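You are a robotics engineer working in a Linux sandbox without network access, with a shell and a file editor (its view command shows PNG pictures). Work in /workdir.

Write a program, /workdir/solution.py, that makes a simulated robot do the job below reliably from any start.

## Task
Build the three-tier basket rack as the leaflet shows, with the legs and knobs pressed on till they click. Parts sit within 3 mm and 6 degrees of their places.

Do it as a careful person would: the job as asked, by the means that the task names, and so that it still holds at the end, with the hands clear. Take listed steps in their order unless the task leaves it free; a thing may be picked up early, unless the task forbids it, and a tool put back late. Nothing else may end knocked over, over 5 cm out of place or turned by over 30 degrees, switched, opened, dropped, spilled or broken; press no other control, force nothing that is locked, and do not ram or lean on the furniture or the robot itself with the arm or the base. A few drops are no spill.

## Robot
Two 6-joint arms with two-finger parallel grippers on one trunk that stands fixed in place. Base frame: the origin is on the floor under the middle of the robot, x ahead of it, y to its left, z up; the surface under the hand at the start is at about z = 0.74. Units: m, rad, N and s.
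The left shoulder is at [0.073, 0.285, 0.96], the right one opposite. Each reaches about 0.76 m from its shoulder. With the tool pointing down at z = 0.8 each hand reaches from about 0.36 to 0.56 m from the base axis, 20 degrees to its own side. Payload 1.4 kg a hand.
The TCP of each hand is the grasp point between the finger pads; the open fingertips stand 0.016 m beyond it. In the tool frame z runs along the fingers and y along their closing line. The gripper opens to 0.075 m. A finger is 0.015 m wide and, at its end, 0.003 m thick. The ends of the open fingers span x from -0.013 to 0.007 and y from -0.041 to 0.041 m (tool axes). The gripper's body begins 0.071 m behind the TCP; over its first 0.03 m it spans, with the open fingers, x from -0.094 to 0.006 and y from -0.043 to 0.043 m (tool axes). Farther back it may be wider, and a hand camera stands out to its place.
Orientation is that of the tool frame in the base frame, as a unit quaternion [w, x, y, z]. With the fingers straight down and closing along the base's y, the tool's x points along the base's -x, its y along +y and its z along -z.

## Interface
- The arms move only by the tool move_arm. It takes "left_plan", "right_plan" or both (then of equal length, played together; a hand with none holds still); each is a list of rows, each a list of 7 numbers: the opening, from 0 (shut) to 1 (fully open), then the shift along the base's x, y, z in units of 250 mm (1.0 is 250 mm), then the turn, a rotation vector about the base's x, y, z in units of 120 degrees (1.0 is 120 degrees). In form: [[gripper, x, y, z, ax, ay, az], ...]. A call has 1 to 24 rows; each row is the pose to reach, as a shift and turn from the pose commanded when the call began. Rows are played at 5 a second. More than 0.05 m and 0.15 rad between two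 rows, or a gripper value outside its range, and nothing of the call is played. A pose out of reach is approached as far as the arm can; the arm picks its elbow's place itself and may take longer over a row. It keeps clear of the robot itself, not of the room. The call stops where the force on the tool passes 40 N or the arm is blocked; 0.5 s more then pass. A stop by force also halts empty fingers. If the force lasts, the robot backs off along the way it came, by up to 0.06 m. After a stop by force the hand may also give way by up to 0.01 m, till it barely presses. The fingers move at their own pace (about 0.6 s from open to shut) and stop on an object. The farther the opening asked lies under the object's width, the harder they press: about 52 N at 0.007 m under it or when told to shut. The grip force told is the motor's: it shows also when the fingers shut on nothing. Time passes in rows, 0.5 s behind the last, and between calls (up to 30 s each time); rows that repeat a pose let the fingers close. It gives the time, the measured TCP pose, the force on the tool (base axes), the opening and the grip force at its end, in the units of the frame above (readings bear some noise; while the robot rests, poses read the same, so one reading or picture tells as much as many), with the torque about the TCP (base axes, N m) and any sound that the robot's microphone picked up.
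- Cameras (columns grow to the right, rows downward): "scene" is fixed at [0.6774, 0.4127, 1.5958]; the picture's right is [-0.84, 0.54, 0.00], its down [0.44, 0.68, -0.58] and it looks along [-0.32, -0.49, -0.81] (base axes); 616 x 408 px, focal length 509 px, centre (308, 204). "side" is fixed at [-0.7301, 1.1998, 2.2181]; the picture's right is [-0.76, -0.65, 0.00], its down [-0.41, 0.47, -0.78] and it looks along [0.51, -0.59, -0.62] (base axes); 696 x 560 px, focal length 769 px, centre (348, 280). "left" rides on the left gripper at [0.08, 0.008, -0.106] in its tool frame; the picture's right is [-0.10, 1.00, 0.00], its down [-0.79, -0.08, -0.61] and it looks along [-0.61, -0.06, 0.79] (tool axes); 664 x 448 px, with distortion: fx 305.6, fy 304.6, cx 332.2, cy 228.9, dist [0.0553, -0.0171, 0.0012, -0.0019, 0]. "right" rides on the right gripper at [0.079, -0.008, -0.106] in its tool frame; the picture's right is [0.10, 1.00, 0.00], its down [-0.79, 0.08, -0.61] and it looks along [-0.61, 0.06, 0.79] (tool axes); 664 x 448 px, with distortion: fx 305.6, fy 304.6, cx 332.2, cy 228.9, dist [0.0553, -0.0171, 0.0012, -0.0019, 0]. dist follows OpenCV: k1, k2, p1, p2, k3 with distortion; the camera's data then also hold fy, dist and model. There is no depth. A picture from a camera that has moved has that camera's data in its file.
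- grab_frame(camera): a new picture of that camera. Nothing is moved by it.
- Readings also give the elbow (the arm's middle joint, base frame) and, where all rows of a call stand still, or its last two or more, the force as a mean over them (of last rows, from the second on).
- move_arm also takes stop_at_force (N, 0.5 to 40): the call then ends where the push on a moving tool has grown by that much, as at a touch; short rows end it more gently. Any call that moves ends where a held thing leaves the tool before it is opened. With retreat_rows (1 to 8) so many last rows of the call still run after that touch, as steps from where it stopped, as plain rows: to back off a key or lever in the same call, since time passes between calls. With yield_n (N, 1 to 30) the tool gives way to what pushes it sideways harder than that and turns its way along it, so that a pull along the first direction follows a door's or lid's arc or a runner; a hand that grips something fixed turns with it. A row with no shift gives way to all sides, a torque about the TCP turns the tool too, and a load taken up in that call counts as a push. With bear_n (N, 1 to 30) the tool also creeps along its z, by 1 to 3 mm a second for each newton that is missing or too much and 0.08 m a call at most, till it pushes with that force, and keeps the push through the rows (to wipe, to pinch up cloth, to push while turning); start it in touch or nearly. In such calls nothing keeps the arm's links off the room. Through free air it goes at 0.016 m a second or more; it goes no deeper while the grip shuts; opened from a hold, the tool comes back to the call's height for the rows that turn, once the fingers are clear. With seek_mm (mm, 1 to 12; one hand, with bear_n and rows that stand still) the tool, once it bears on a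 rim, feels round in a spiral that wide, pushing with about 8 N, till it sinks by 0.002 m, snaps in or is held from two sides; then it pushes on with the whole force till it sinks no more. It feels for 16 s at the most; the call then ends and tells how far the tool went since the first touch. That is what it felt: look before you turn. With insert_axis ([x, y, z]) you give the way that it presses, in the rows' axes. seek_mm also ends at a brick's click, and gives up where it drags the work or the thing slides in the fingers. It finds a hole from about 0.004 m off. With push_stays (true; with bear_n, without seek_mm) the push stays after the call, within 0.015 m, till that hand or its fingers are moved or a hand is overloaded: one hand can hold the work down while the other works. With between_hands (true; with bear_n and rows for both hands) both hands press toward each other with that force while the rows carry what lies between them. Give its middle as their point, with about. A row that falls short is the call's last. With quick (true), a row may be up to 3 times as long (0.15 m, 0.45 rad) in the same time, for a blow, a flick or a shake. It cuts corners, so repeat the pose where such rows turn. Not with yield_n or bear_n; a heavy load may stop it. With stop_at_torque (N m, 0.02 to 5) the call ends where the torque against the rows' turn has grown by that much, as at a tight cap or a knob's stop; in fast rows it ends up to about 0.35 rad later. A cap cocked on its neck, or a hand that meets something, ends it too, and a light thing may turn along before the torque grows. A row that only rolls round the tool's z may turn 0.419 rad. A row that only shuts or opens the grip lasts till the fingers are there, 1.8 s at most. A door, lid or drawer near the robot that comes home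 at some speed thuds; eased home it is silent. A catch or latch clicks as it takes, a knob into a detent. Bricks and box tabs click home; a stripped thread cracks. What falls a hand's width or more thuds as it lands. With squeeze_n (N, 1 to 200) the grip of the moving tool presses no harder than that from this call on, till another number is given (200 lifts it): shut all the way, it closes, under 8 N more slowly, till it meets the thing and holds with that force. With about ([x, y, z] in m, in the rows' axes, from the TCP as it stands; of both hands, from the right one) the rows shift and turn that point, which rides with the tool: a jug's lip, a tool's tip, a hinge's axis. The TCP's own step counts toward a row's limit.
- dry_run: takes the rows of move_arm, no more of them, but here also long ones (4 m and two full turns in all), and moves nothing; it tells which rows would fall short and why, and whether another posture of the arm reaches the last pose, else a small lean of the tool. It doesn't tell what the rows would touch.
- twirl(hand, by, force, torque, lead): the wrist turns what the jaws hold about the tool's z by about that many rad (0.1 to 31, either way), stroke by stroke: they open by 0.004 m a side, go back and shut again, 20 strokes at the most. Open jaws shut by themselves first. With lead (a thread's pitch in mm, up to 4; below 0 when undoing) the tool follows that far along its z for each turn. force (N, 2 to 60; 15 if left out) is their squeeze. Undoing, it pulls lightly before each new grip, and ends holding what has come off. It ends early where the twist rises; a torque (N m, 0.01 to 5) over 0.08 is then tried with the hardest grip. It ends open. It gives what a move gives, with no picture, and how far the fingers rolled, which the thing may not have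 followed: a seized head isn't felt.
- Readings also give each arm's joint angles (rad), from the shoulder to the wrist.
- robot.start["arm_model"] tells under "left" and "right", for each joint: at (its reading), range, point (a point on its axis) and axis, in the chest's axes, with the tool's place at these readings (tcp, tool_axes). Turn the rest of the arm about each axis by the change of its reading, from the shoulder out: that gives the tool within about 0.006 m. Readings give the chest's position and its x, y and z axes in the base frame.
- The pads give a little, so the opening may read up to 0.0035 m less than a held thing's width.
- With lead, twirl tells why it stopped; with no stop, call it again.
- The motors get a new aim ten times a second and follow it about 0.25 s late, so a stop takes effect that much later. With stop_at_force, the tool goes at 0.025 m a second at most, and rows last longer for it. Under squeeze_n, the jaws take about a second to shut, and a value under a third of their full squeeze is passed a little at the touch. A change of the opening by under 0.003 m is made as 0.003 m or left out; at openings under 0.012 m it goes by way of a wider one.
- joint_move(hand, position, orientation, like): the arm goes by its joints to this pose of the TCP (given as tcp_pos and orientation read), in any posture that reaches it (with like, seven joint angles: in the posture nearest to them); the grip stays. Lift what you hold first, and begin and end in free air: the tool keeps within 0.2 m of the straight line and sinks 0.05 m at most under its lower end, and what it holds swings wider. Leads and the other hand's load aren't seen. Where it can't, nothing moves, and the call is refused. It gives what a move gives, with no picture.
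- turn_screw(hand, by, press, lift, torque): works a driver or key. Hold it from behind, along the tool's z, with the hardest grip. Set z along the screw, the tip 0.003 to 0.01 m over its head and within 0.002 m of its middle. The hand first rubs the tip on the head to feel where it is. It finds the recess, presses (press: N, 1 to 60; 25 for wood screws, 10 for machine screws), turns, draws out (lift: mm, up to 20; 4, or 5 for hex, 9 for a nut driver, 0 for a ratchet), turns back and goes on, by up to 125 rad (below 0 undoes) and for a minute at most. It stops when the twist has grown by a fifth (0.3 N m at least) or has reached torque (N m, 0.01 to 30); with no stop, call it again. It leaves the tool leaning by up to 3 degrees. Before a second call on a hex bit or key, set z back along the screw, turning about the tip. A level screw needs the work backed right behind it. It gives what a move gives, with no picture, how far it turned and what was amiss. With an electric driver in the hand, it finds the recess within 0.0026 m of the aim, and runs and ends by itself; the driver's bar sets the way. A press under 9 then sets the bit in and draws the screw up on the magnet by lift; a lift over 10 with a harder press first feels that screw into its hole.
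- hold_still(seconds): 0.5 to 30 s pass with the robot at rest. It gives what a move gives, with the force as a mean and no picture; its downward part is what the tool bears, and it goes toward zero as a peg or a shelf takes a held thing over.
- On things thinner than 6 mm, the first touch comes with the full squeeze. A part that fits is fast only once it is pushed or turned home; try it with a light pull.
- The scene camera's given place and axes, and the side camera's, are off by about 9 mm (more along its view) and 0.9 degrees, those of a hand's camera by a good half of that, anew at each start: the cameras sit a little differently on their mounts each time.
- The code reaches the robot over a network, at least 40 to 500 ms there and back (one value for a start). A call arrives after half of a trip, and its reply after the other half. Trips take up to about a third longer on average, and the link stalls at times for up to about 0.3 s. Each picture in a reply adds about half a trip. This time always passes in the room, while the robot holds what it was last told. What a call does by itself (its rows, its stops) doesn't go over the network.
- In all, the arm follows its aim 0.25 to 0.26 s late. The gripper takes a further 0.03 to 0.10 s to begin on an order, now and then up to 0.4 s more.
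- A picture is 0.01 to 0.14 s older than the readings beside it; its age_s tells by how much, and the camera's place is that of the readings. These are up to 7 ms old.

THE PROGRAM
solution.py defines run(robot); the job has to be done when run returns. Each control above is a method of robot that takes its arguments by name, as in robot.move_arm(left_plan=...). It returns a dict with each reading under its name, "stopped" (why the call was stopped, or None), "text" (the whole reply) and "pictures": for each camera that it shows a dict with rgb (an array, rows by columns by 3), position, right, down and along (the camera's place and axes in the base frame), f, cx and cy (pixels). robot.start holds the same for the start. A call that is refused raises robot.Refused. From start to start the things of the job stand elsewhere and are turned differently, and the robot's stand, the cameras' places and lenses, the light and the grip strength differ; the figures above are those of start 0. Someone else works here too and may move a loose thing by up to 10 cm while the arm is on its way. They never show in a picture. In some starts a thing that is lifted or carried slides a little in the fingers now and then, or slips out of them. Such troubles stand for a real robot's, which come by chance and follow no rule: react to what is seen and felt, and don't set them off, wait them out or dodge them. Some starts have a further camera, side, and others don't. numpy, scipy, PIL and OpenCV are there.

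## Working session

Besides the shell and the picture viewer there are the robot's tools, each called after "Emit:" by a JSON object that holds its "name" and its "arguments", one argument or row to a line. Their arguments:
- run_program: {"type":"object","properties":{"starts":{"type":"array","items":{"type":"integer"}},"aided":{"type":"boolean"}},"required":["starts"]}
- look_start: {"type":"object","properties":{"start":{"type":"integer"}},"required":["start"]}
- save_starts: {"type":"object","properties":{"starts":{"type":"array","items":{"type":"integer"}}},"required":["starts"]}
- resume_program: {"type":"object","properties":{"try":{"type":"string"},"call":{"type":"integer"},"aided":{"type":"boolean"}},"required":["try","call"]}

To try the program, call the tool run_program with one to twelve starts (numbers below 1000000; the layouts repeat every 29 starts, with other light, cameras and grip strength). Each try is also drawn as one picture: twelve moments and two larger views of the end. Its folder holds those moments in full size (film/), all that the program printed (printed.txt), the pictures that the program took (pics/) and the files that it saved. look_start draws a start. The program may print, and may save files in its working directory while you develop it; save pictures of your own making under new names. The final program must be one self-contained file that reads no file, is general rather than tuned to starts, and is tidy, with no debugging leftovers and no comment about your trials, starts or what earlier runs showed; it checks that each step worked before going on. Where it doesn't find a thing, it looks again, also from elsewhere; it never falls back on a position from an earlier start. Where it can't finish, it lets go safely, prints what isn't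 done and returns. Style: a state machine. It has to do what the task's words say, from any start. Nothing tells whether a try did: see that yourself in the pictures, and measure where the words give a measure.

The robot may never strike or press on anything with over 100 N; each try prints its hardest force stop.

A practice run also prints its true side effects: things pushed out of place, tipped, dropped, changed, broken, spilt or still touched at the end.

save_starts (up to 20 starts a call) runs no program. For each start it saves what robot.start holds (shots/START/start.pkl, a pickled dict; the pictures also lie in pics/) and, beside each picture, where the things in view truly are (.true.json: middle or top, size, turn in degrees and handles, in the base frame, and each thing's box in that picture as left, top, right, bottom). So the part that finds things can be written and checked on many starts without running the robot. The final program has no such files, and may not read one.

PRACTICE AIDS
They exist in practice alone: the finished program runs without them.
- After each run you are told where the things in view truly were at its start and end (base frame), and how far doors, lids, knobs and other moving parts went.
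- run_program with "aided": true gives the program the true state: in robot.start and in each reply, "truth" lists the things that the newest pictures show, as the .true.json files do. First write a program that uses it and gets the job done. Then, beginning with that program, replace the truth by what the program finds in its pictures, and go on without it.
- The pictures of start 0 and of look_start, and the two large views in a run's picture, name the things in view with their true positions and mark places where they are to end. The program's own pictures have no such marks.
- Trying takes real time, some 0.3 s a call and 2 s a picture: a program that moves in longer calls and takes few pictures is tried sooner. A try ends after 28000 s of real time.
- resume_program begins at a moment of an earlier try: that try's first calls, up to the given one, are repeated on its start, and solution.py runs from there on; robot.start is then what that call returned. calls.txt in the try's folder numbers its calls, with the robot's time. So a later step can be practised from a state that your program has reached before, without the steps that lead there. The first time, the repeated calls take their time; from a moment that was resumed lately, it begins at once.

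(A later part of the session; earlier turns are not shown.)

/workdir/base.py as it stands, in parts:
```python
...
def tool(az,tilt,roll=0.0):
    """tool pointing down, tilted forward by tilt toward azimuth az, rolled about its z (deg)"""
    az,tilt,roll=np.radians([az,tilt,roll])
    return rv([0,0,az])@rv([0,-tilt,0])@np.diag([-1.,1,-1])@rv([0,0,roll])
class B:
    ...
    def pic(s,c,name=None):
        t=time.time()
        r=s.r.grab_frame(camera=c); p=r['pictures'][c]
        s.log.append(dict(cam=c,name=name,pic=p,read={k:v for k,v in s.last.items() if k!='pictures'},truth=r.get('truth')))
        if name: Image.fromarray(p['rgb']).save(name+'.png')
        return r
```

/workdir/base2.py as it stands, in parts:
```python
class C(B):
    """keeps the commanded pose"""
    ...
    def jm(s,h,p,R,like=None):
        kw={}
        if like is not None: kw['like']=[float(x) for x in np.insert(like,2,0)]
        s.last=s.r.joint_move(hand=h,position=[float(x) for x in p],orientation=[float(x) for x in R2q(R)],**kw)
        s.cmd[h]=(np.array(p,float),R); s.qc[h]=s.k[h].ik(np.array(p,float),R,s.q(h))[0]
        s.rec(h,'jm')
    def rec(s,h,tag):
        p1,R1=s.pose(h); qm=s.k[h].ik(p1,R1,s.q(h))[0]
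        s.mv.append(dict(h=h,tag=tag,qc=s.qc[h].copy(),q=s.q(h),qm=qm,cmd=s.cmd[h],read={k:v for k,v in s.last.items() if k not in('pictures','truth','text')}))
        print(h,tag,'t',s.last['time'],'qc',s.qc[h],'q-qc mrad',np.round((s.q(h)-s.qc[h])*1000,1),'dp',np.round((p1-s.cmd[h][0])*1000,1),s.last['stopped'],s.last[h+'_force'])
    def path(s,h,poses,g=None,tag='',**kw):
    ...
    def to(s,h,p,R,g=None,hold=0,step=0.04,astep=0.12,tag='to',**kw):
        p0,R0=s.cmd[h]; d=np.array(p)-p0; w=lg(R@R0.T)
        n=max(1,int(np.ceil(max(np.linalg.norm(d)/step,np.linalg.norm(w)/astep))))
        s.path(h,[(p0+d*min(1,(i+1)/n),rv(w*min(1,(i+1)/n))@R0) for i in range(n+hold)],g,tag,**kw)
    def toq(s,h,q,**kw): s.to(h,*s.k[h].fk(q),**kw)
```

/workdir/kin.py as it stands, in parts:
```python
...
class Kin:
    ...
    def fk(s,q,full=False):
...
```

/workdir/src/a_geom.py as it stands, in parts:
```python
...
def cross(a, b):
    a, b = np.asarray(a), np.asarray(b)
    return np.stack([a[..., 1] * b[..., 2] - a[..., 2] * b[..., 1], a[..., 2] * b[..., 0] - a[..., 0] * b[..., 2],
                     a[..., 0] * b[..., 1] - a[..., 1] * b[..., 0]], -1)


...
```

```bash
cd /workdir; cat base.py e3.py e4.py t4.py t5.py fing.py; ls tmp pics runs/003_start0 | head -80
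```

```text
import time, json
from PIL import Image
np.set_printoptions(precision=4,suppress=True,linewidth=170)
def tool(az,tilt,roll=0.0):
    """tool pointing down, tilted forward by tilt toward azimuth az, rolled about its z (deg)"""
    az,tilt,roll=np.radians([az,tilt,roll])
    return rv([0,0,az])@rv([0,-tilt,0])@np.diag([-1.,1,-1])@rv([0,0,roll])
class B:
    def __init__(s,robot):
        s.r=robot; s.last=robot.start; s.g={'left':1.0,'right':1.0}; s.n=0
        s.k={h:Kin(robot.start,h) for h in ('left','right')}
        s.log=[]
    def pose(s,h): return np.array(s.last[h+'_tcp_pos']),q2R(s.last[h+'_orientation'])
    def q(s,h): return np.array(s.last[h+'_joint angles'])[IDX]
    def go(s,h,p,R,g=None,hold=1,step=0.04,astep=0.12,**kw):
        if g is not None: s.g[h]=g
        p0,R0=s.pose(h); d=np.array(p)-p0; w=lg(R@R0.T)
        n=max(1,int(np.ceil(max(np.linalg.norm(d)/step,np.linalg.norm(w)/astep))))
        parts=int(np.ceil(n/(24-hold))); m=int(np.ceil(n/parts))
        for k in range(parts):
            rows=[[s.g[h],*(d/parts*min(1,(i+1)/m)/0.25),*(w/parts*min(1,(i+1)/m)/np.radians(120))] for i in range(m+hold)]
            t=time.time()
            s.last=s.r.move_arm(**{h+'_plan':[[float(x) for x in r] for r in rows]},**kw)
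        p1,R1=s.pose(h)
        print(h,'go',np.array(p),'err',(p1-p)*1000,np.degrees(lg(R1@R.T)),'stop',s.last['stopped'],'F',s.last[h+'_force'],'q',s.q(h),'t',s.last['time'],round(time.time()-t,2),list(s.last.get('pictures',{})))
        return s.last
    def pic(s,c,name=None):
        t=time.time()
        r=s.r.grab_frame(camera=c); p=r['pictures'][c]
        s.log.append(dict(cam=c,name=name,pic=p,read={k:v for k,v in s.last.items() if k!='pictures'},truth=r.get('truth')))
        if name: Image.fromarray(p['rgb']).save(name+'.png')
        return r
import io,contextlib
def qpath(b,h,q1,**kw):
    q0=b.qc[h]; k=b.k[h]; n=2
    while True:
        P=[k.fk(q0+(q1-q0)*i/n) for i in range(n+1)]
        if all(np.linalg.norm(a[0]-c[0])<0.045 and np.linalg.norm(lg(a[1]@c[1].T))<0.14 for a,c in zip(P,P[1:])): break
        n+=1
    b.path(h,P[1:],**kw)
def run(robot):
    with contextlib.redirect_stdout(open('log.txt','w')): run2(robot)
    print('ok')
def run2(robot):
    b=C(robot); rng=np.random.default_rng(int(abs(robot.start['left_tcp_pos'][1])*1e4))
    bk=[np.array(t['centre']) for t in robot.start['truth'] if t['name']=='rack basket']
    park={'left':([0.22,0.42,1.0],tool(30,10)),'right':([0.22,-0.5,1.0],tool(-40,10))}
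    for h in park: b.to(h,*park[h])
    for h in ('right','left'):
        k=b.k[h]; pic=robot.start['pictures'][h]; Rt=q2R(robot.start[h+'_orientation'])
        cp=Rt.T@(pic['position']-robot.start[h+'_tcp_pos']); Rc=Rt.T@np.array([pic['right'],pic['down'],pic['along']]).T
        n=0
        while n<22:
            q=rng.uniform([-0.5,-0.2,0.5,-0.6,0.6,-2.0],[1.2,1.2,2.6,1.5,2.5,2.0])
            p,R=k.fk(q); c=p+R@cp
            if not(0.87<p[2]<1.08 and 0.25<p[0]<0.58 and -0.5<p[1]<0.28 and c[2]>0.88 and R[2,2]<-0.35): continue
            ok=False
            for t in bk:
                v=(R@Rc).T@(t-c)
                if 0.18<v[2]<0.36 and abs(v[0]/v[2])<0.5 and -0.5<v[1]/v[2]<-0.15: ok=True
            if not ok: continue
            if any(min((pp:=k.fk(b.qc[h]+(q-b.qc[h])*f))[0][2],(pp[0]+pp[1]@cp)[2])<0.86 or pp[0][0]>0.6 for f in np.linspace(0,1,12)): continue
            qpath(b,h,q,g=0.0 if n%2 else 1.0); b.pic(h); n+=1
            if n in(5,15):
                for d in (0.03,-0.03):
                    qpath(b,h,q+d); qpath(b,h,q); b.pic(h)
        qpath(b,h,k.ik(np.array([0.33,0.2 if h=='left' else -0.2,1.0]),tool(0,10),np.array([0.2,0.1,1.7,1.2,1.57,0.2]))[0])
        b.to(h,[0.3,0.2 if h=='left' else -0.2,0.85],tool(0,0))
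        for g in (1,0.75,0.5,0.27,0):
            b.to(h,*b.cmd[h],g=g,hold=2); b.pic(h)
        b.to(h,[0.3,0.2 if h=='left' else -0.2,1.0],tool(0,10),g=1)
        b.to(h,*park[h])
    b.pic('scene')
    pickle.dump(dict(log=b.log,mv=b.mv,start=robot.start),open('log.pkl','wb'))
def run(robot):
    with contextlib.redirect_stdout(open('log.txt','w')): run2(robot)
    print('ok')
def run2(robot):
    b=C(robot)
    b.to('left',[0.3,0.3,1.0],tool(0,20)); b.to('right',[0.3,-0.3,1.0],tool(0,20))
    b.to('left',[0.36,0.13,1.06],tool(-65,55),g=1)
    for az,t in ((0,20),(-25,15),(65,20),(110,20),(-80,10)):
        b.to('right',[0.40,-0.10,0.93],tool(az,t),g=0.3); b.pic('left'); b.pic('scene')
    b.to('right',[0.40,-0.10,0.93],tool(25,15),g=1); b.pic('left'); b.pic('scene')
    b.to('right',[0.42,-0.02,1.0],tool(25,25),g=0); b.pic('left'); b.pic('scene')
    pickle.dump(dict(log=b.log,mv=b.mv,start=robot.start),open('log.pkl','wb'))
from vis0 import *
from kin import Kin,IDX
mounts=[m for m in pickle.load(open('mounts.pkl','rb'))]
for m in mounts: m[0,3]+=0.00175
sh=basket(); out=[]
for s in (4,7,13,20):
  D=pickle.load(open(f'runs/005_start{s}/log.pkl','rb')); V=[]
  for i,e in enumerate(D['log'][:62]):
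    if 27<=i<31 or i>57: continue
    tr=[t for t in e['truth'] if t['name']=='rack basket']
    tr=sorted(tr,key=lambda t:t['centre'][1]); allb=sorted([t for t in D['start']['truth'] if t['name']=='rack basket'],key=lambda t:t['centre'][1])
    h=e['cam']; v=View(e['pic']); M=mounts[2*s+(h=='right')]; v.blind=grip_mask(v,M,e['read'][h+'_grip_width'])
    B=[]
    for t in tr:
        k=int(np.argmin([np.linalg.norm(np.subtract(t['centre'],a['centre'])) for a in allb]))
        B.append(Body(sh,('red','green','yellow')[k],flat_pose(*t['centre'][:2],0.74,t['yaw']*DEG),[.0003,.0003,1e-5,1e-5,1e-5,.005]))
    st,_,H=fit([v],B); n=sum(x[1] for x in st); q=sum(x[1]*x[2] for x in st)/max(n,1)
    if n<300 or q<0.7: print(s,i,'bad',n,q); continue
    rd=e['read']; Tr=quaternion_pose(rd[h+'_tcp_pos'],rd[h+'_orientation']); Tt=v.T@inv(M)
    k=Kin(D['start'],h); q0=k.ik(Tr[:3,3],Tr[:3,:3],np.array(rd[h+'_joint angles'])[IDX])[0]
    mv=[m for m in D['mv'] if m['h']==h and m['read']['time']<=rd['time']]
    out.append(dict(s=s,i=i,h=h,q=q0,Tr=Tr,Tt=Tt,k=k,dirn=mv[-1]['qc']-mv[-2]['qc'],C=np.linalg.inv(H)[:6,:6],Tc=v.T,M=M))
pickle.dump(out,open('armdata.pkl','wb'))
from vis0 import *
from kin import Kin
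O=pickle.load(open('armdata.pkl','rb'))
np.set_printoptions(precision=1)
for o in O:
    if o['s']==7:
        p,R,P,A=o['k'].fk(o['q'],True); J=np.vstack([np.cross(A,p-P).T,A.T]); e=gap(o['Tt'],o['Tr'])
        print(o['i'],o['h'][0],o['q'],'err',e*([1e3]*3+[57.3]*3),'dq',np.linalg.solve(J,e)*1e3,''.join('+' if d>0 else '-' for d in o['dirn']))
from vis0 import *
from mont import mont
from scipy.optimize import least_squares
from scipy.sparse import lil_matrix
import glob
def mount(read,pic,h):
    return inv(quaternion_pose(read[h+'_tcp_pos'],read[h+'_orientation']))@View(pic).T
obs=[];M0=[]
def slim(v): 
    v.g=cv2.GaussianBlur(v.rgb.max(2),(0,0),0.5); v.rgb8=v.rgb.astype(np.uint8); v.rgb=None; return v
for s in range(29):
    st=pickle.load(open(f'shots/{s}/start.pkl','rb'))
    for h in('left','right'):
        M0.append(mount(st,st['pictures'][h],h)); obs.append((len(M0)-1,st[h+'_grip_width'],slim(View(st['pictures'][h]))))
for s in (4,7,13,20):
    D=pickle.load(open(f'runs/005_start{s}/log.pkl','rb'))
    for i,e in enumerate(D['log']):
        if i in list(range(26,31))+list(range(57,62))+[0,1,2,3,31,32,33,34]: obs.append((2*s+(e['cam']=='right'),e['read'][e['cam']+'_grip_width'],slim(View(e['pic']))))
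    del D
Z=np.array([-60,-50,-40,-30,-20,-13,-5,3,10,15.])
th=np.r_[7.,np.interp(Z,[-62,-52,-16,16],[23,21,6.5,2.5]),np.interp(Z,[-60,-20,0,10,15],[-60,-30,-14,-8,-3]),16.,0]
n0=len(th)
def curves(th,w):
    xf=th[0]; yo=th[1:11]; xb=th[11:21]; out=[]
    z1=np.linspace(-47,10,58); z2=np.linspace(-25,13.5,40)
    for sd in(-1,1):
        out.append(np.c_[xf+0*z1+th[22]*z1/60,sd*(w*500+np.interp(z1,Z,yo)),z1])
        out.append(np.c_[np.interp(z2,Z,xb),sd*(w*500+np.interp(z2,[-63,-20],[4.2,0])),z2])
        out.append(np.c_[np.full(4,5.),sd*(w*500+np.linspace(0.9,1.5,4)),np.full(4,th[21])])
    return [o*MM for o in out]
d=np.zeros((len(M0),6))
def pts(th,dd,o):
    return o[2].proj(apply(inv(nudge(M0[o[0]],dd)),np.vstack(curves(th,o[1]))))
def meas(o,L):
    v=o[2]; T=inv(nudge(M0[o[0]],d[o[0]])); U=[];N=[];K=[]
    cs=curves(th,o[1])
    for k,c in enumerate(cs):
        u=v.proj(apply(T,c)); t=unit(np.gradient(u,axis=0)); n=np.c_[-t[:,1],t[:,0]]
        sd=-1 if k<3 else 1
        want=[np.array([sd,-.5]),np.array([-sd,0]),np.array([0,-1])][k%3]
        n*=np.sign(n@want)[:,None]; U.append(u);N.append(n); K.append(np.full(len(u),k%3!=1 or o[1]>0.045))
    u=np.vstack(U);n=np.vstack(N);s=np.arange(-L-1,L+1.1,0.5)
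    I=sample(v.g,u[:,None]+n[:,None]*s[:,None]); I=np.minimum(I,140 if L>3 else 255)
    G=(I[:,2:]-I[:,:-2])*(I[:,:-2]<125); j=G[:,1:-1].argmax(1)+1;i=np.arange(len(G)); g0,g1,g2=G[i,j-1],G[i,j],G[i,j+1]
    e=s[1:-1][j]+np.clip(0.25*(g0-g2)/np.minimum(g0-2*g1+g2,-1e-6),-.3,.3)
    return u+n*e[:,None],n,(g1>18)&np.concatenate(K)
for L in(30,20,12,6,3,2,2,2,2):
    Ms=[meas(o,L) for o in obs]
    for it in range(3):
        N=n0+6*len(M0); H=np.zeros((N,N)); g=np.zeros(N); R=[]
        for o,(u,n,ok) in zip(obs,Ms):
            f=lambda th,dd:((pts(th,dd,o)-u)*n).sum(1)[ok]
            r=f(th,d[o[0]]); J=np.c_[np.array([(f(th+1e-3*e,d[o[0]])-r)/1e-3 for e in np.eye(n0)]).T,np.array([(f(th,d[o[0]]+1e-6*e)-r)/1e-6 for e in np.eye(6)]).T]
            W=1/(1+(r/(L*.35))**2)**2/max(L/4,.5)**2; ix=np.r_[:n0,n0+6*o[0]:n0+6*o[0]+6]
            H[np.ix_(ix,ix)]+=J.T@(J*W[:,None]); g[ix]-=J.T@(W*r); R.append(r)
        pr=np.r_[np.full(n0,1.0 if L<20 else 1e4),np.tile([1/.0045**2]*3+[1/.006**2]*3,len(M0))]
        H+=np.diag(pr); g[n0:]-=pr[n0:]*d.ravel(); x=np.linalg.solve(H,g); th+=x[:n0]; d+=x[n0:].reshape(-1,6)
    print(L,np.median(np.abs(np.concatenate(R))),np.mean(np.abs(np.concatenate(R))<.6))
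print(th[0],th[21:]);print(Z);print(th[1:11]);print(th[11:21]); S=[1e3]*3+[57.3]*3
for h in(0,1): print(d[h::2].mean(0)*S,d[h::2].std(0)*S,np.abs(d[h::2]).max(0)*S)
print([np.median(np.abs(r)).round(2) for r in R][:58:3])
pickle.dump([nudge(m,x) for m,x in zip(M0,d)],open('mounts.pkl','wb'))
ims=[]
for o in [obs[i] for i in(0,11,62,64)]:
    im=cv2.resize(o[2].rgb8[150:,60:620,::-1],None,fx=1.7,fy=1.7)
    for p in pts(th,d[o[0]],o): cv2.circle(im,tuple(((p+.5-[60,150])*1.7*16-8).astype(int)),14,(255,0,255),-1,cv2.LINE_AA,4)
    ims.append(im)
mont(ims,'tmp/a.png',2)
pics:

runs/003_start0:
a0.png
calls.txt
film
film.png
leaf0.png
leaf1.png
leaf2.png
leaf3.png
leaf4.png
leaf5.png
leg0.png
leg1.png
leg2.png
log.pkl
part0.png
part1.png
part2.png
part3.png
part4.png
part5.png
part6.png
part7.png
part8.png
part9.png
pics
printed.txt
solution.py

tmp:
a.png
b.png
```

View /workdir/start0/pics/000_scene.png

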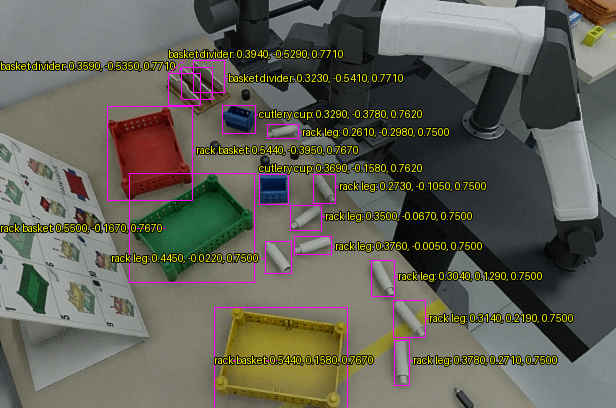

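View /workdir/start0/pics/000_side.png

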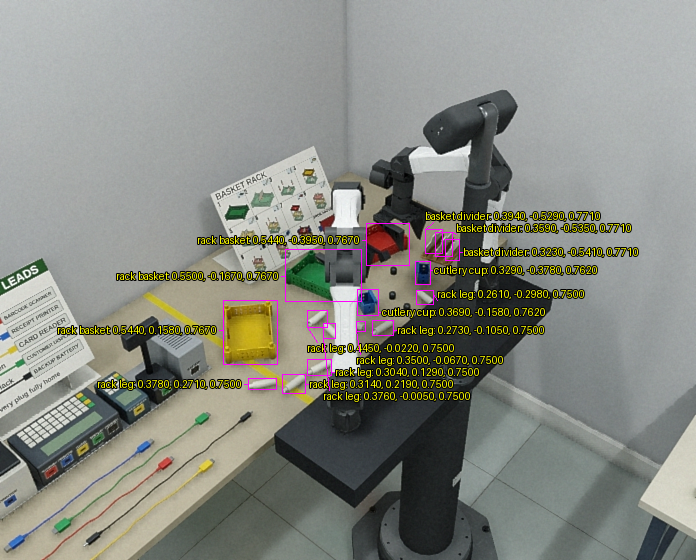

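```bash
cd /workdir; python3 mont.py tmp/a.png 2 1 runs/003_start0/part[0-3].png; python3 mont.py tmp/b.png 2 1 runs/003_start0/part[4-9].png; python3 mont.py tmp/c.png 2 1 runs/003_start0/leaf[0-3].png; cat mont.py
```

```text
import sys, numpy as np, cv2
def mont(files, out, cols, scale=1.0):
    ims=[cv2.imread(f) if isinstance(f,str) else f for f in files]
    ims=[cv2.resize(i,None,fx=scale,fy=scale,interpolation=cv2.INTER_AREA if scale<1 else cv2.INTER_CUBIC) for i in ims]
    h=max(i.shape[0] for i in ims); w=max(i.shape[1] for i in ims)
    rows=(len(ims)+cols-1)//cols
    M=np.zeros((rows*h,cols*w,3),np.uint8)
    for k,i in enumerate(ims):
        M[k//cols*h:k//cols*h+i.shape[0],k%cols*w:k%cols*w+i.shape[1]]=i
    cv2.imwrite(out,M)
if __name__=='__main__':
    mont(sys.argv[4:],sys.argv[1],int(sys.argv[2]),float(sys.argv[3]))
```

View /workdir/tmp/a.png

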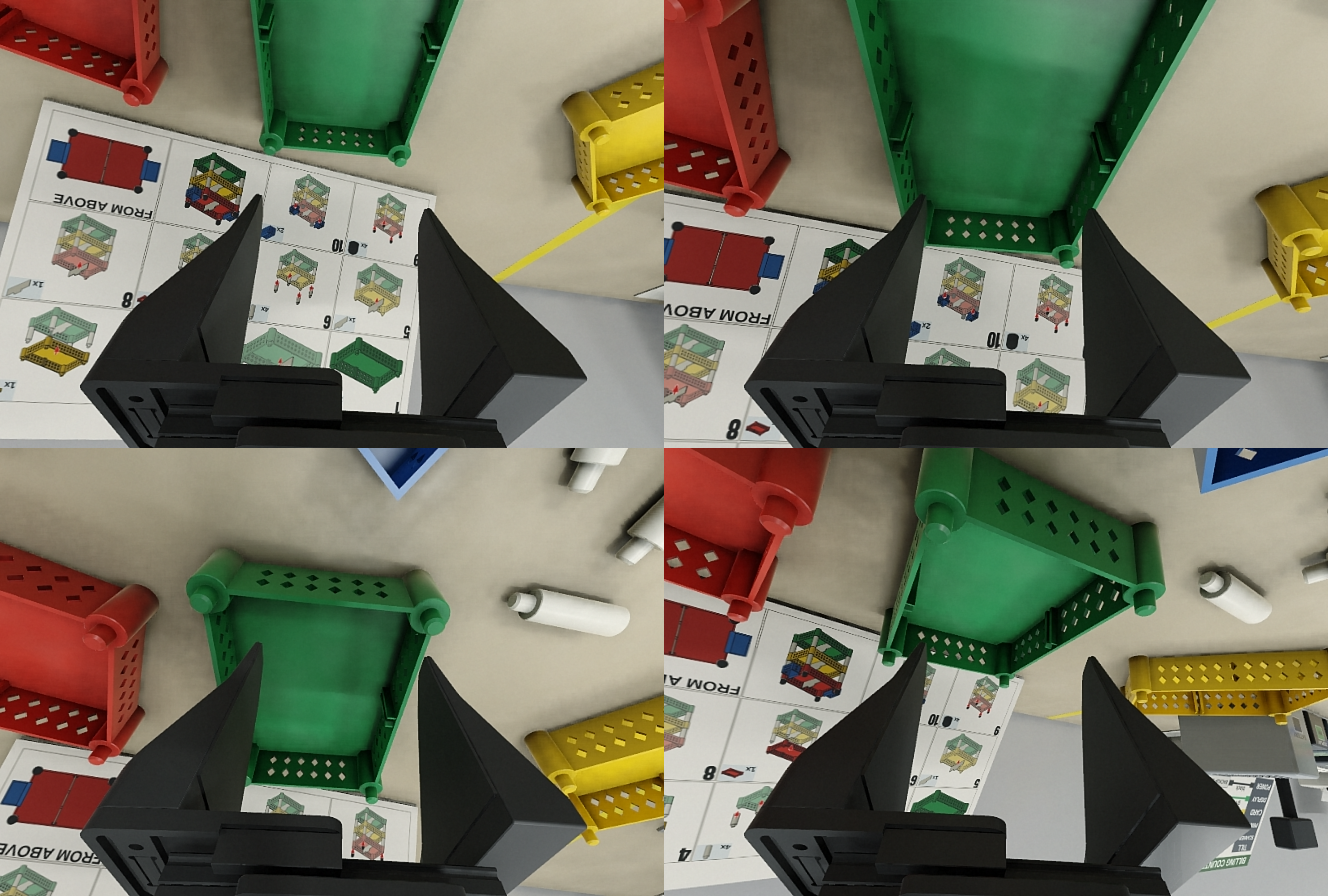

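View /workdir/tmp/b.png

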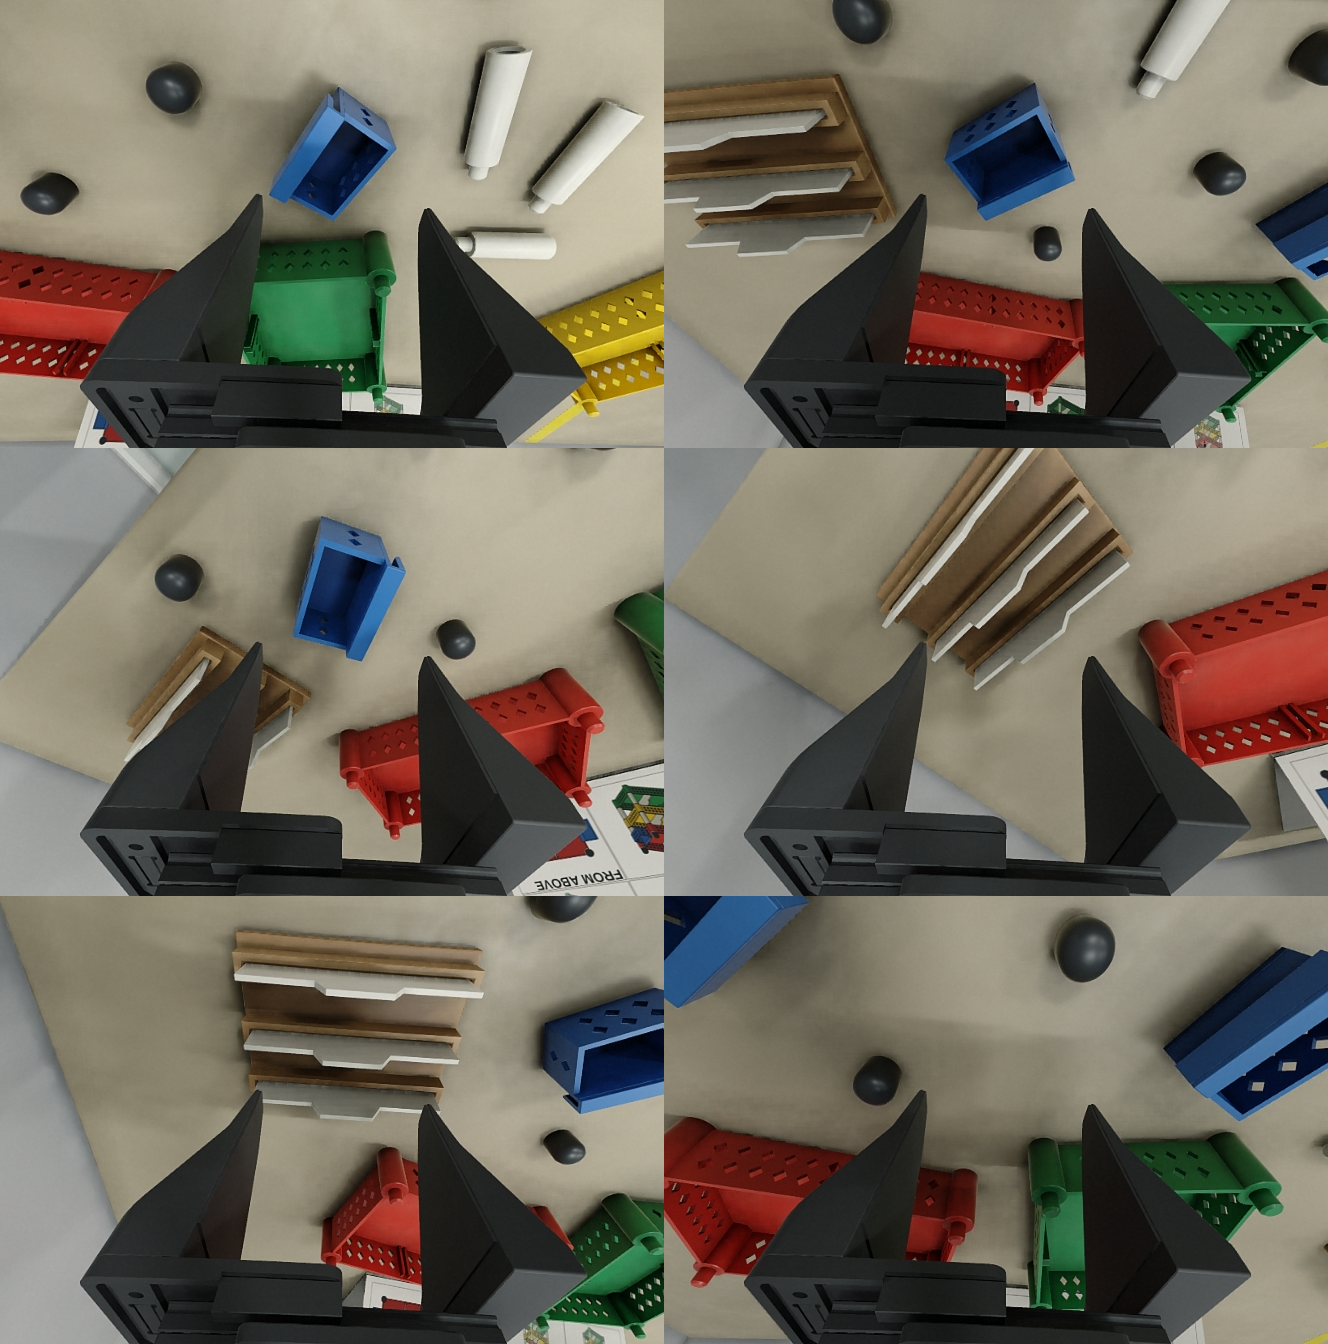

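View /workdir/tmp/c.png

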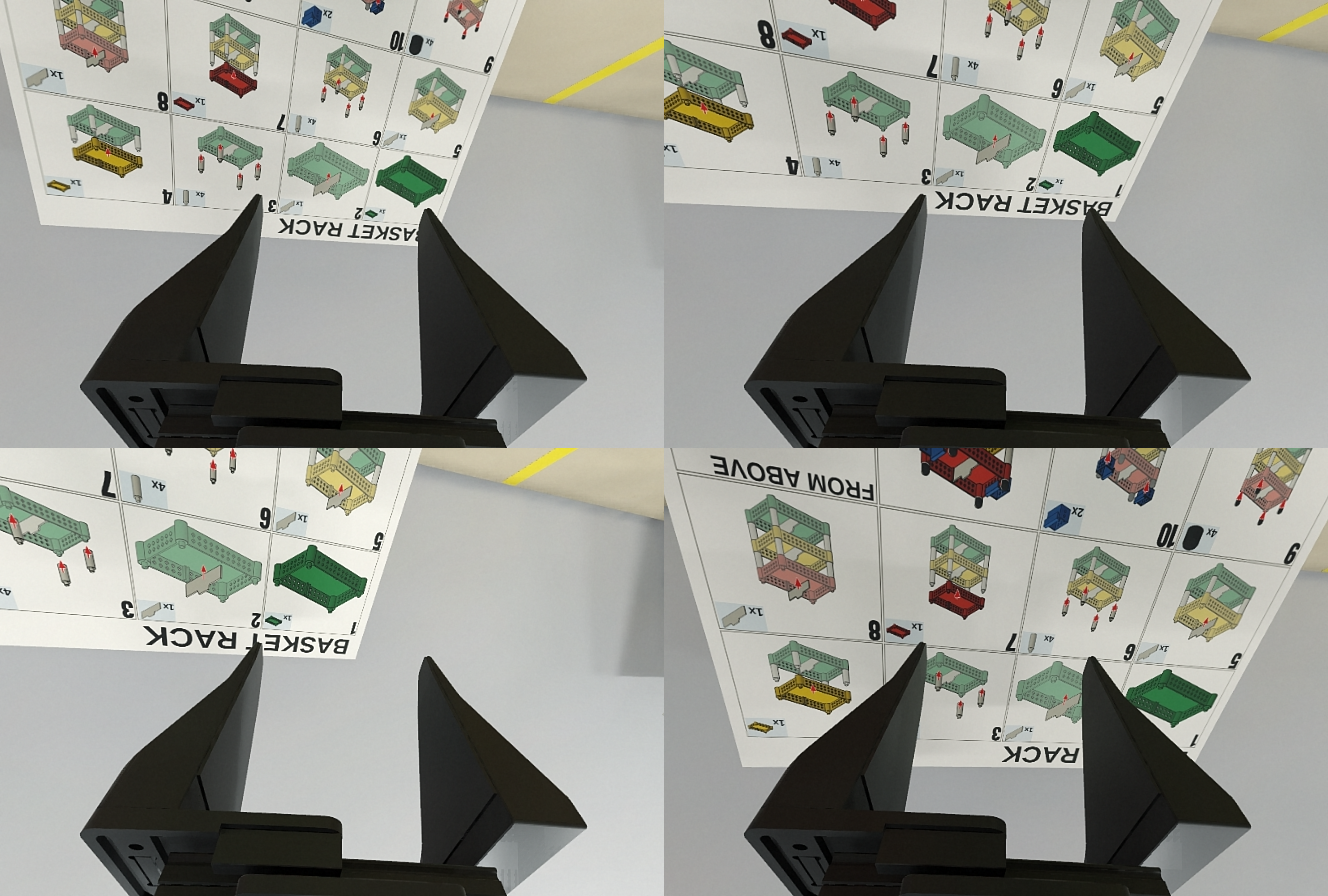

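```bash
cd /workdir; cat > t6.py <<'E'
from kin import *
np.set_printoptions(precision=3,suppress=True,linewidth=170)
for s in (4,7,13,20):
  D=pickle.load(open(f'runs/005_start{s}/log.pkl','rb'))
  for h in ('left','right'):
    k=Kin(D['start'],h); T=[];E=[];Q=[]
    for m in D['mv']:
        if m['h']!=h: continue
        p,R,P,A=k.fk(m['qm'],True); J=np.vstack([np.cross(A,p-P).T,A.T]); w=np.r_[m['read'][h+'_force'],m['read'][h+'_wrist_torque']]
        T.append(-J.T@w);E.append(m['qc']-m['qm']);Q.append(m['qm']-m['q'])
    T=np.array(T);E=np.array(E)
    K=[np.polyfit(E[:,i],T[:,i],1) for i in range(6)]
    print(s,h,'K',np.array(K)[:,0],'off',np.array(K)[:,1],'res',np.array([np.std(T[:,i]-np.polyval(K[i],E[:,i])) for i in range(6)]),'qm-q',np.abs(Q).max())
print(D['start']['text'][:3000] if 'text' in D['start'] else D['start'].keys())
print(D['log'][3]['read']['text'])
E
python3 t6.py
```

```text
4 left K [ 25.595  13.746  66.109 -36.099   6.85   -3.207] off [-0.162 -0.137  0.09  -0.098  0.081  0.014] res [0.576 0.746 1.073 0.922 0.193 0.149] qm-q 0.016905533850785193
4 right K [-4.964  6.95  48.922 -9.839  2.865 -0.403] off [ 0.261 -0.186 -0.176 -0.145 -0.053 -0.021] res [0.585 0.623 1.292 0.953 0.177 0.18 ] qm-q 0.003736396696639499
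7 left K [ 58.608  -3.353  51.712 -48.157  -5.33    4.919] off [-0.068 -0.192 -0.159 -0.266  0.097 -0.004] res [0.691 0.732 1.326 1.088 0.215 0.167] qm-q 0.005804570608115567
7 right K [57.566 12.91  43.335 -4.82   1.511  1.604] off [ 0.022 -0.001  0.406  0.116 -0.048  0.007] res [0.656 0.794 1.449 1.174 0.285 0.161] qm-q 0.006959855746571764
13 left K [ 10.493  18.002  32.288 -11.167   0.952  10.09 ] off [ 0.041 -0.08   0.037 -0.083  0.029 -0.015] res [0.457 0.723 1.218 0.963 0.22  0.165] qm-q 0.011280623252188648
13 right K [32.734  0.969 82.808 18.242  0.647  4.304] off [ 0.134 -0.278 -0.778 -0.308  0.02  -0.005] res [0.592 0.868 1.396 1.31  0.193 0.209] qm-q 0.006701218040577217
20 left K [ 34.145 -11.76   42.102 -30.198  -4.306   4.444] off [ 0.024 -0.088  0.646 -0.24   0.003  0.061] res [0.613 0.799 1.379 1.207 0.164 0.234] qm-q 0.004866340413677173
20 right K [14.641  3.742 44.05  18.489  0.259  2.544] off [-0.04  -0.115 -0.232  0.08   0.131  0.001] res [0.729 0.707 1.564 1.205 0.478 0.206] qm-q 0.006122571410351441
time: 0.0
left_tcp_pos: [0.2909, 0.1624, 1.0172]
left_orientation: [0.0, 0.001, 1.0, -0.007]
left_force: [-0.7, 0.2, 0.3]
left_wrist_torque: [-0.02, -0.01, 0.0]
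left_grip_width: 0.075
left_finger_force: 0.2
left_joint angles: [0.457, 0.138, 0.0, 1.529, 1.468, 1.559, 0.456]
left_elbow: [0.111, 0.2751, 1.221]
right_tcp_pos: [0.2587, -0.0857, 1.0182]
right_orientation: [0.002, -0.002, 1.0, 0.01]
right_force: [0.1, -0.4, -1.2]
right_wrist_torque: [0.0, 0.02, 0.0]
right_grip_width: 0.075
right_finger_force: 0.0
right_joint angles: [0.717, 0.195, 0.0, 1.457, 1.475, 1.559, 0.714]
right_elbow: [0.1142, -0.253, 1.2191]
chest position: [-0.0001, 0.0002, 0.9601]
chest axes: [[1.0, 0.0004, 0.0], [-0.0004, 1.0, 0.0], [0.0, 0.0, 1.0]]
time: 14.3
left_tcp_pos: [0.2155, 0.4216, 1.0002]
left_orientation: [0.081, -0.261, 0.962, 0.026]
left_force: [-1.7, 0.0, -1.0]
left_wrist_torque: [0.04, 0.1, 0.02]
left_grip_width: 0.075
left_finger_force: 0.0
left_joint angles: [-0.648, -0.272, 0.0, 1.963, 1.279, 1.56, -0.115]
left_elbow: [0.019, 0.2691, 1.2138]
right_tcp_pos: [0.5254, -0.3032, 0.9976]
right_orientation: [0.183, -0.005, 0.981, 0.066]
right_force: [-10.7, 0.9, -5.6]
right_wrist_torque: [-0.05, -0.1, -0.03]
right_grip_width: 0.0
right_finger_force: 42.7
right_joint angles: [-0.058, 0.639, 0.0, 0.915, 1.225, 1.417, -0.038]
right_elbow: [0.2371, -0.3101, 1.1721]
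right joints allow a turn about the tool's z of: [2.094, -2.094]
chest position: [-0.0001, 0.0, 0.96]
chest axes: [[1.0, 0.0, 0.0], [0.0, 1.0, 0.0], [0.0, 0.0, 1.0]]
hardest press of base, trunk or arm so far: 35 N
```

```bash
cd /workdir; cat > t6.py <<'E'
from kin import *
np.set_printoptions(precision=3,suppress=True,linewidth=170)
for s in (4,7,13,20):
  D=pickle.load(open(f'runs/005_start{s}/log.pkl','rb'))
  for h in ('left','right'):
    k=Kin(D['start'],h)
    for mode in range(3):
      X=[];Y=[];X2=[];Y2=[]
      for m in D['mv']:
        if m['h']!=h: continue
        p,R,P,A=k.fk(m['qm'],True); J=np.vstack([np.cross(A,p-P).T,A.T]); e=m['qc']-m['qm']
        if mode==0: M=np.linalg.pinv(J[:3].T)
        if mode==1: M=np.c_[np.linalg.inv(J[:3,:3].T),np.zeros((3,3))]
        if mode==2: M=np.linalg.pinv(J.T)[:3]
        X.append(-M*e); Y.append(m['read'][h+'_force']); X2.append(-np.linalg.pinv(J[3:].T)*e); Y2.append(m['read'][h+'_wrist_torque'])
      X=np.vstack(X);Y=np.concatenate(Y); K=np.linalg.lstsq(X,Y,rcond=None)[0]
      print(s,h,mode,K,np.std(Y).round(2),np.std(Y-X@K).round(2))
  last=None
  for e in D['log']:
    l=[x for x in e['read']['text'].split('\n') if 'hardest' in x]
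    if l!=last: print(e['read']['time'],e['cam'],l,e['read'][e['cam']+'_tcp_pos'],e['read'][e['cam']+'_joint angles']); last=l
E
python3 t6.py; tail -20 runs/005_start20/printed.txt; head -20 runs/005_start20/calls.txt
```

```text
4 left 0 [  29.04    30.088  100.631   -0.646   -8.285 -474.83 ] 3.05 2.3
4 left 1 [ 6.326 15.575 28.648  0.     0.     0.   ] 3.05 2.65
4 left 2 [ 6.787  4.775  9.769 -5.768 10.428  7.749] 3.05 2.81
4 right 0 [-10.613  35.295  57.402   0.303 -25.207 -12.43 ] 2.86 2.59
4 right 1 [ 0.843 26.008 13.568  0.     0.     0.   ] 2.86 2.61
4 right 2 [-4.026 32.965  0.134 -2.908 -2.609  0.037] 2.86 2.55
7.3 right [] [0.3875, -0.2562, 0.9048] [-0.213, 0.457, 0.0, 1.751, 1.047, 0.691, -0.632]
7 left 0 [ 14.111  30.656  92.378  -4.105 -64.502 125.544] 3.53 2.91
7 left 1 [28.068 24.131 24.462  0.     0.     0.   ] 3.53 2.96
7 left 2 [ 13.33   48.146  -4.952 -20.19   13.374  10.637] 3.53 2.6
7 right 0 [  56.467   40.313   60.962   18.747   40.206 -263.369] 3.58 3.25
7 right 1 [42.985 18.091 11.828  0.     0.     0.   ] 3.58 3.39
7 right 2 [ 41.178  11.125   7.467 -11.271   8.498   9.893] 3.58 3.41
7.0 right [] [0.3603, -0.1089, 0.9153] [0.475, -0.002, 0.0, 2.171, 0.367, 1.375, 0.003]
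13 left 0 [ 14.365  50.644  57.948  29.018 -11.696  53.428] 3.14 2.65
13 left 1 [20.064 35.843  1.555  0.     0.     0.   ] 3.14 2.79
13 left 2 [22.683 43.115 -8.834  1.063 10.178 -1.885] 3.14 2.72
13 right 0 [ -0.947  36.112 122.249  63.344 -15.86   98.469] 3.72 3.1
13 right 1 [26.87  27.771 26.057  0.     0.     0.   ] 3.72 3.38
13 right 2 [ 30.176  20.746  21.306 -48.589   8.43   16.546] 3.72 3.07
7.0 right [] [0.5306, -0.4228, 0.9439] [-0.192, 0.799, 0.0, 0.853, 1.197, 1.805, 0.19]
20 left 0 [  70.004    7.465   43.955  -32.694  -42.865 -513.636] 3.65 2.84
20 left 1 [10.715  5.174 17.12   0.     0.     0.   ] 3.65 3.12
20 left 2 [ 2.837 21.866  3.787 -4.712 50.273 -1.05 ] 3.65 2.79
20 right 0 [  40.015   16.894   67.226   16.02  -103.357 -418.118] 3.88 3.14
20 right 1 [15.225 13.75  20.511  0.     0.     0.   ] 3.88 3.48
20 right 2 [ 18.942  21.218   7.852  -2.314  23.885 -19.557] 3.88 3.45
7.6 right ['hardest press of base, trunk or arm so far: 35 N'] [0.5164, -0.2453, 0.9294] [0.035, 0.548, 0.0, 1.344, 0.916, 1.525, 0.801]
ok
1 2.0 s move_arm
2 4.8 s move_arm
3 7.6 s move_arm
4 7.6 s grab_frame
5 10.1 s move_arm
6 10.1 s grab_frame
7 11.9 s move_arm
8 11.9 s grab_frame
9 14.3 s move_arm
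10 14.4 s grab_frame
11 16.6 s move_arm
12 16.7 s grab_frame
13 17.8 s move_arm
14 18.8 s move_arm
15 18.9 s grab_frame
16 19.9 s move_arm
17 20.9 s move_arm
18 20.9 s grab_frame
19 24.8 s move_arm
20 24.9 s grab_frame
```

```bash
cd /workdir; python3 - <<'E'
import pickle,numpy as np
np.set_printoptions(precision=3,suppress=True,linewidth=170)
D=pickle.load(open('runs/005_start20/log.pkl','rb'))
for m in D['mv'][:3]: print(m['h'],m['qc'],m['q'],m['read']['stopped'],m['read']['left_tcp_pos'],m['read']['right_tcp_pos'],m['read']['left_elbow'],m['read']['right_elbow'])
print(D['start']['left_tcp_pos'],D['start']['right_tcp_pos'],D['start']['left_joint angles'],D['start']['right_joint angles'], D['start']['text'][-200:])
E
cat > e5.py <<'E'
def run(robot):
    with contextlib.redirect_stdout(open('log.txt','w')): run2(robot)
    print('ok')
def run2(robot):
    b=C(robot); h='left'; txt=[]
    def note(t): txt.append((t,b.last['text']))
    b.to('right',[0.3,-0.35,1.0],tool(0,10))
    for tilt in (0,25,40):
        R=tool(-30,tilt); p=np.array([0.405,0.085,0.80])
        b.to(h,p+[0,0,.08],R,g=0); b.to(h,p,R,tag='above')
        for z in (0.765,0.758,0.752,0.746,0.74,0.734,0.728,0.72,0.71,0.70):
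            b.to(h,[*p[:2],z],R,hold=2,tag=f'press{tilt}')
            if b.last['stopped'] or b.last[h+'_force'][2]>25: break
        note('press')
        b.to(h,p+[0,0,.05],R,tag='up')
        b.jm(h,p+[0,0,.08],R); b.to(h,p,R,tag='above')
        b.to(h,[*p[:2],0.73],R,step=0.01,stop_at_force=8,tag='stop'); note('stop')
        b.last=robot.hold_still(seconds=1); b.rec(h,'hold')
        b.path(h,[b.cmd[h]]*10,tag='bear',bear_n=15,insert_axis=[0,0,-1]); note('bear')
        b.last=robot.hold_still(seconds=1); b.rec(h,'hold')
        b.path(h,[b.cmd[h]]*20,tag='bear25',bear_n=28,insert_axis=[0,0,-1],push_stays=True); note('bear25')
        b.last=robot.hold_still(seconds=1); b.rec(h,'hold')
        b.to(h,b.cmd[h][0]+[0,0,0.08],R,tag='up'); note('up')
        b.jm(h,p+[0,0,.08],R)
    # fine steps
    R=tool(-30,20); p=np.array([0.42,0.05,0.92]); b.to(h,p,R); k=b.k[h]; q0=b.qc[h].copy()
    for d in list(range(0,40,5))+list(range(40,-41,-5)):
        b.toq(h,q0+d*1e-3*np.array([1,1,1,1,1,1]),tag='fine')
    rng=np.random.default_rng(0)
    for i in range(8):
        q=q0+rng.normal(size=6)*0.03
        b.path(h,[k.fk(q+a*np.array([.6,1,1,1,1,1])) for a in (0,.04,.04,-.03,-.03,.022,.022,-.017,-.017,.013,.013,-.01,-.01,.007,.007,-.004,0)],tag='dither')
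    # hands close
    b.to('left',[0.42,0.08,0.98],tool(-60,45),g=0.3); b.to('right',[0.42,-0.12,0.98],tool(60,45),g=0.3)
    for y in (-0.06,-0.02,0.0,0.02,0.03,0.04,0.05):
        b.to('right',[0.42,y,0.98],tool(60,45),tag='close'); note('close')
    b.pic('scene','s'); b.pic('left','l'); b.pic('right','r')
    pickle.dump(dict(log=b.log,mv=b.mv,start=robot.start,txt=txt),open('log.pkl','wb'))
E
(cat kin.py base.py base2.py; echo "import io,contextlib"; cat e5.py) > solution.py
```

```text
left [-0.634 -0.264  1.959  1.274  1.552 -0.109] [-0.648 -0.274  1.963  1.279  1.56  -0.115] None [0.2153, 0.4216, 1.0003] [0.2588, -0.0857, 1.0182] [0.019, 0.2691, 1.2138] [0.1142, -0.253, 1.2191]
right [-0.886 -0.051  1.78   1.241  1.538 -0.185] [-0.78  -0.11   1.808  1.37   1.543 -0.178] None [0.2153, 0.4216, 1.0003] [0.2112, -0.4543, 1.0077] [0.019, 0.2691, 1.2138] [0.0539, -0.2939, 1.222]
right [0.038 0.55  1.36  0.89  1.532 0.811] [0.035 0.548 1.344 0.916 1.525 0.801] None [0.2153, 0.4216, 1.0003] [0.5164, -0.2453, 0.9294] [0.019, 0.2691, 1.2138] [0.2178, -0.2951, 1.1849]
[0.2909, 0.1624, 1.0172] [0.2587, -0.0857, 1.0182] [0.457, 0.138, 0.0, 1.529, 1.468, 1.559, 0.456] [0.717, 0.195, 0.0, 1.457, 1.475, 1.559, 0.714] : [0.717, 0.195, 0.0, 1.457, 1.475, 1.559, 0.714]
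right_elbow: [0.1142, -0.253, 1.2191]
chest position: [-0.0001, 0.0002, 0.9601]
chest axes: [[1.0, 0.0004, 0.0], [-0.0004, 1.0, 0.0], [0.0, 0.0, 1.0]]
```

Emit:
{"name": "run_program", "arguments": {
  "starts": [0],
  "aided": true
}}

```text
start 0: the program crashed; ended at 148 s after 91 calls; force stops 0; side effects: none; picture: runs/007_start0/film.png
truly, at the start (base frame, m): rack basket middle [0.55, -0.167, 0.767], turned 7.0 degrees; basket divider middle [0.323, -0.541, 0.771], turned -81.0 degrees; rack basket middle [0.544, 0.158, 0.767], turned 138.0 degrees; basket divider middle [0.359, -0.535, 0.771], turned -81.0 degrees; rack basket middle [0.544, -0.395, 0.767], turned -102.0 degrees; basket divider middle [0.394, -0.529, 0.771], turned -81.0 degrees; cutlery cup middle [0.329, -0.378, 0.762], turned -55.0 degrees; cutlery cup middle [0.369, -0.158, 0.762], turned 148.0 degrees; rack leg middle [0.445, -0.022, 0.75], turned -89.0 degrees; rack leg middle [0.261, -0.298, 0.75], turned -14.0 degrees; rack leg middle [0.378, 0.271, 0.75], turned 55.0 degrees; rack leg middle [0.35, -0.067, 0.75], turned 8.0 degrees; rack leg middle [0.304, 0.129, 0.75], turned 77.0 degrees; rack leg middle [0.314, 0.219, 0.75], turned 88.0 degrees; rack leg middle [0.376, -0.005, 0.75], turned -12.0 degrees; rack leg middle [0.273, -0.105, 0.75], turned 82.0 degrees
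truly, at the end (base frame, m): rack basket middle [0.55, -0.167, 0.767], turned 7.0 degrees; basket divider middle [0.323, -0.541, 0.771], turned -81.0 degrees; rack basket middle [0.544, 0.158, 0.767], turned 138.0 degrees; basket divider middle [0.359, -0.535, 0.771], turned -81.0 degrees; rack basket middle [0.544, -0.395, 0.767], turned -102.0 degrees; basket divider middle [0.394, -0.529, 0.771], turned -81.0 degrees; cutlery cup middle [0.329, -0.378, 0.762], turned -55.0 degrees; cutlery cup middle [0.369, -0.158, 0.762], turned 148.0 degrees; rack leg middle [0.445, -0.022, 0.75], turned -89.0 degrees; rack leg middle [0.261, -0.298, 0.75], turned -14.0 degrees; rack leg middle [0.378, 0.271, 0.75], turned 55.0 degrees; rack leg middle [0.35, -0.067, 0.75], turned 8.0 degrees; rack leg middle [0.304, 0.129, 0.75], turned 77.0 degrees; rack leg middle [0.314, 0.219, 0.75], turned 88.0 degrees; rack leg middle [0.376, -0.005, 0.75], turned -12.0 degrees; rack leg middle [0.273, -0.105, 0.75], turned 82.0 degrees
Traceback (most recent call last):
  File "solution.py", line 97, in run
    with contextlib.redirect_stdout(open('log.txt','w')): run2(robot)
                                                          ~~~~^^^^^^^
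  File "solution.py", line 127, in run2
    b.path(h,[k.fk(q+a*np.array([.6,1,1,1,1,1])) for a in (0,.04,.04,-.03,-.03,.022,.022,-.017,-.017,.013,.013,-.01,-.01,.007,.007,-.004,0)],tag='dither')
    ~~~~~~^^^^^^^^^^^^^^^^^^^^^^^^^^^^^^^^^^^^^^^^^^^^^^^^^^^^^^^^^^^^^^^^^^^^^^^^^^^^^^^^^^^^^^^^^^^^^^^^^^^^^^^^^^^^^^^^^^^^^^^^^^^^^^^^^^^^^^^^^^^^^^^^
  File "solution.py", line 86, in path
    s.last=s.r.move_arm(**{h+'_plan':rows},**kw)
           ~~~~~~~~~~~~^^^^^^^^^^^^^^^^^^^^^^^^^
Refused: row 4 steps farther than a row can; nothing moved
```

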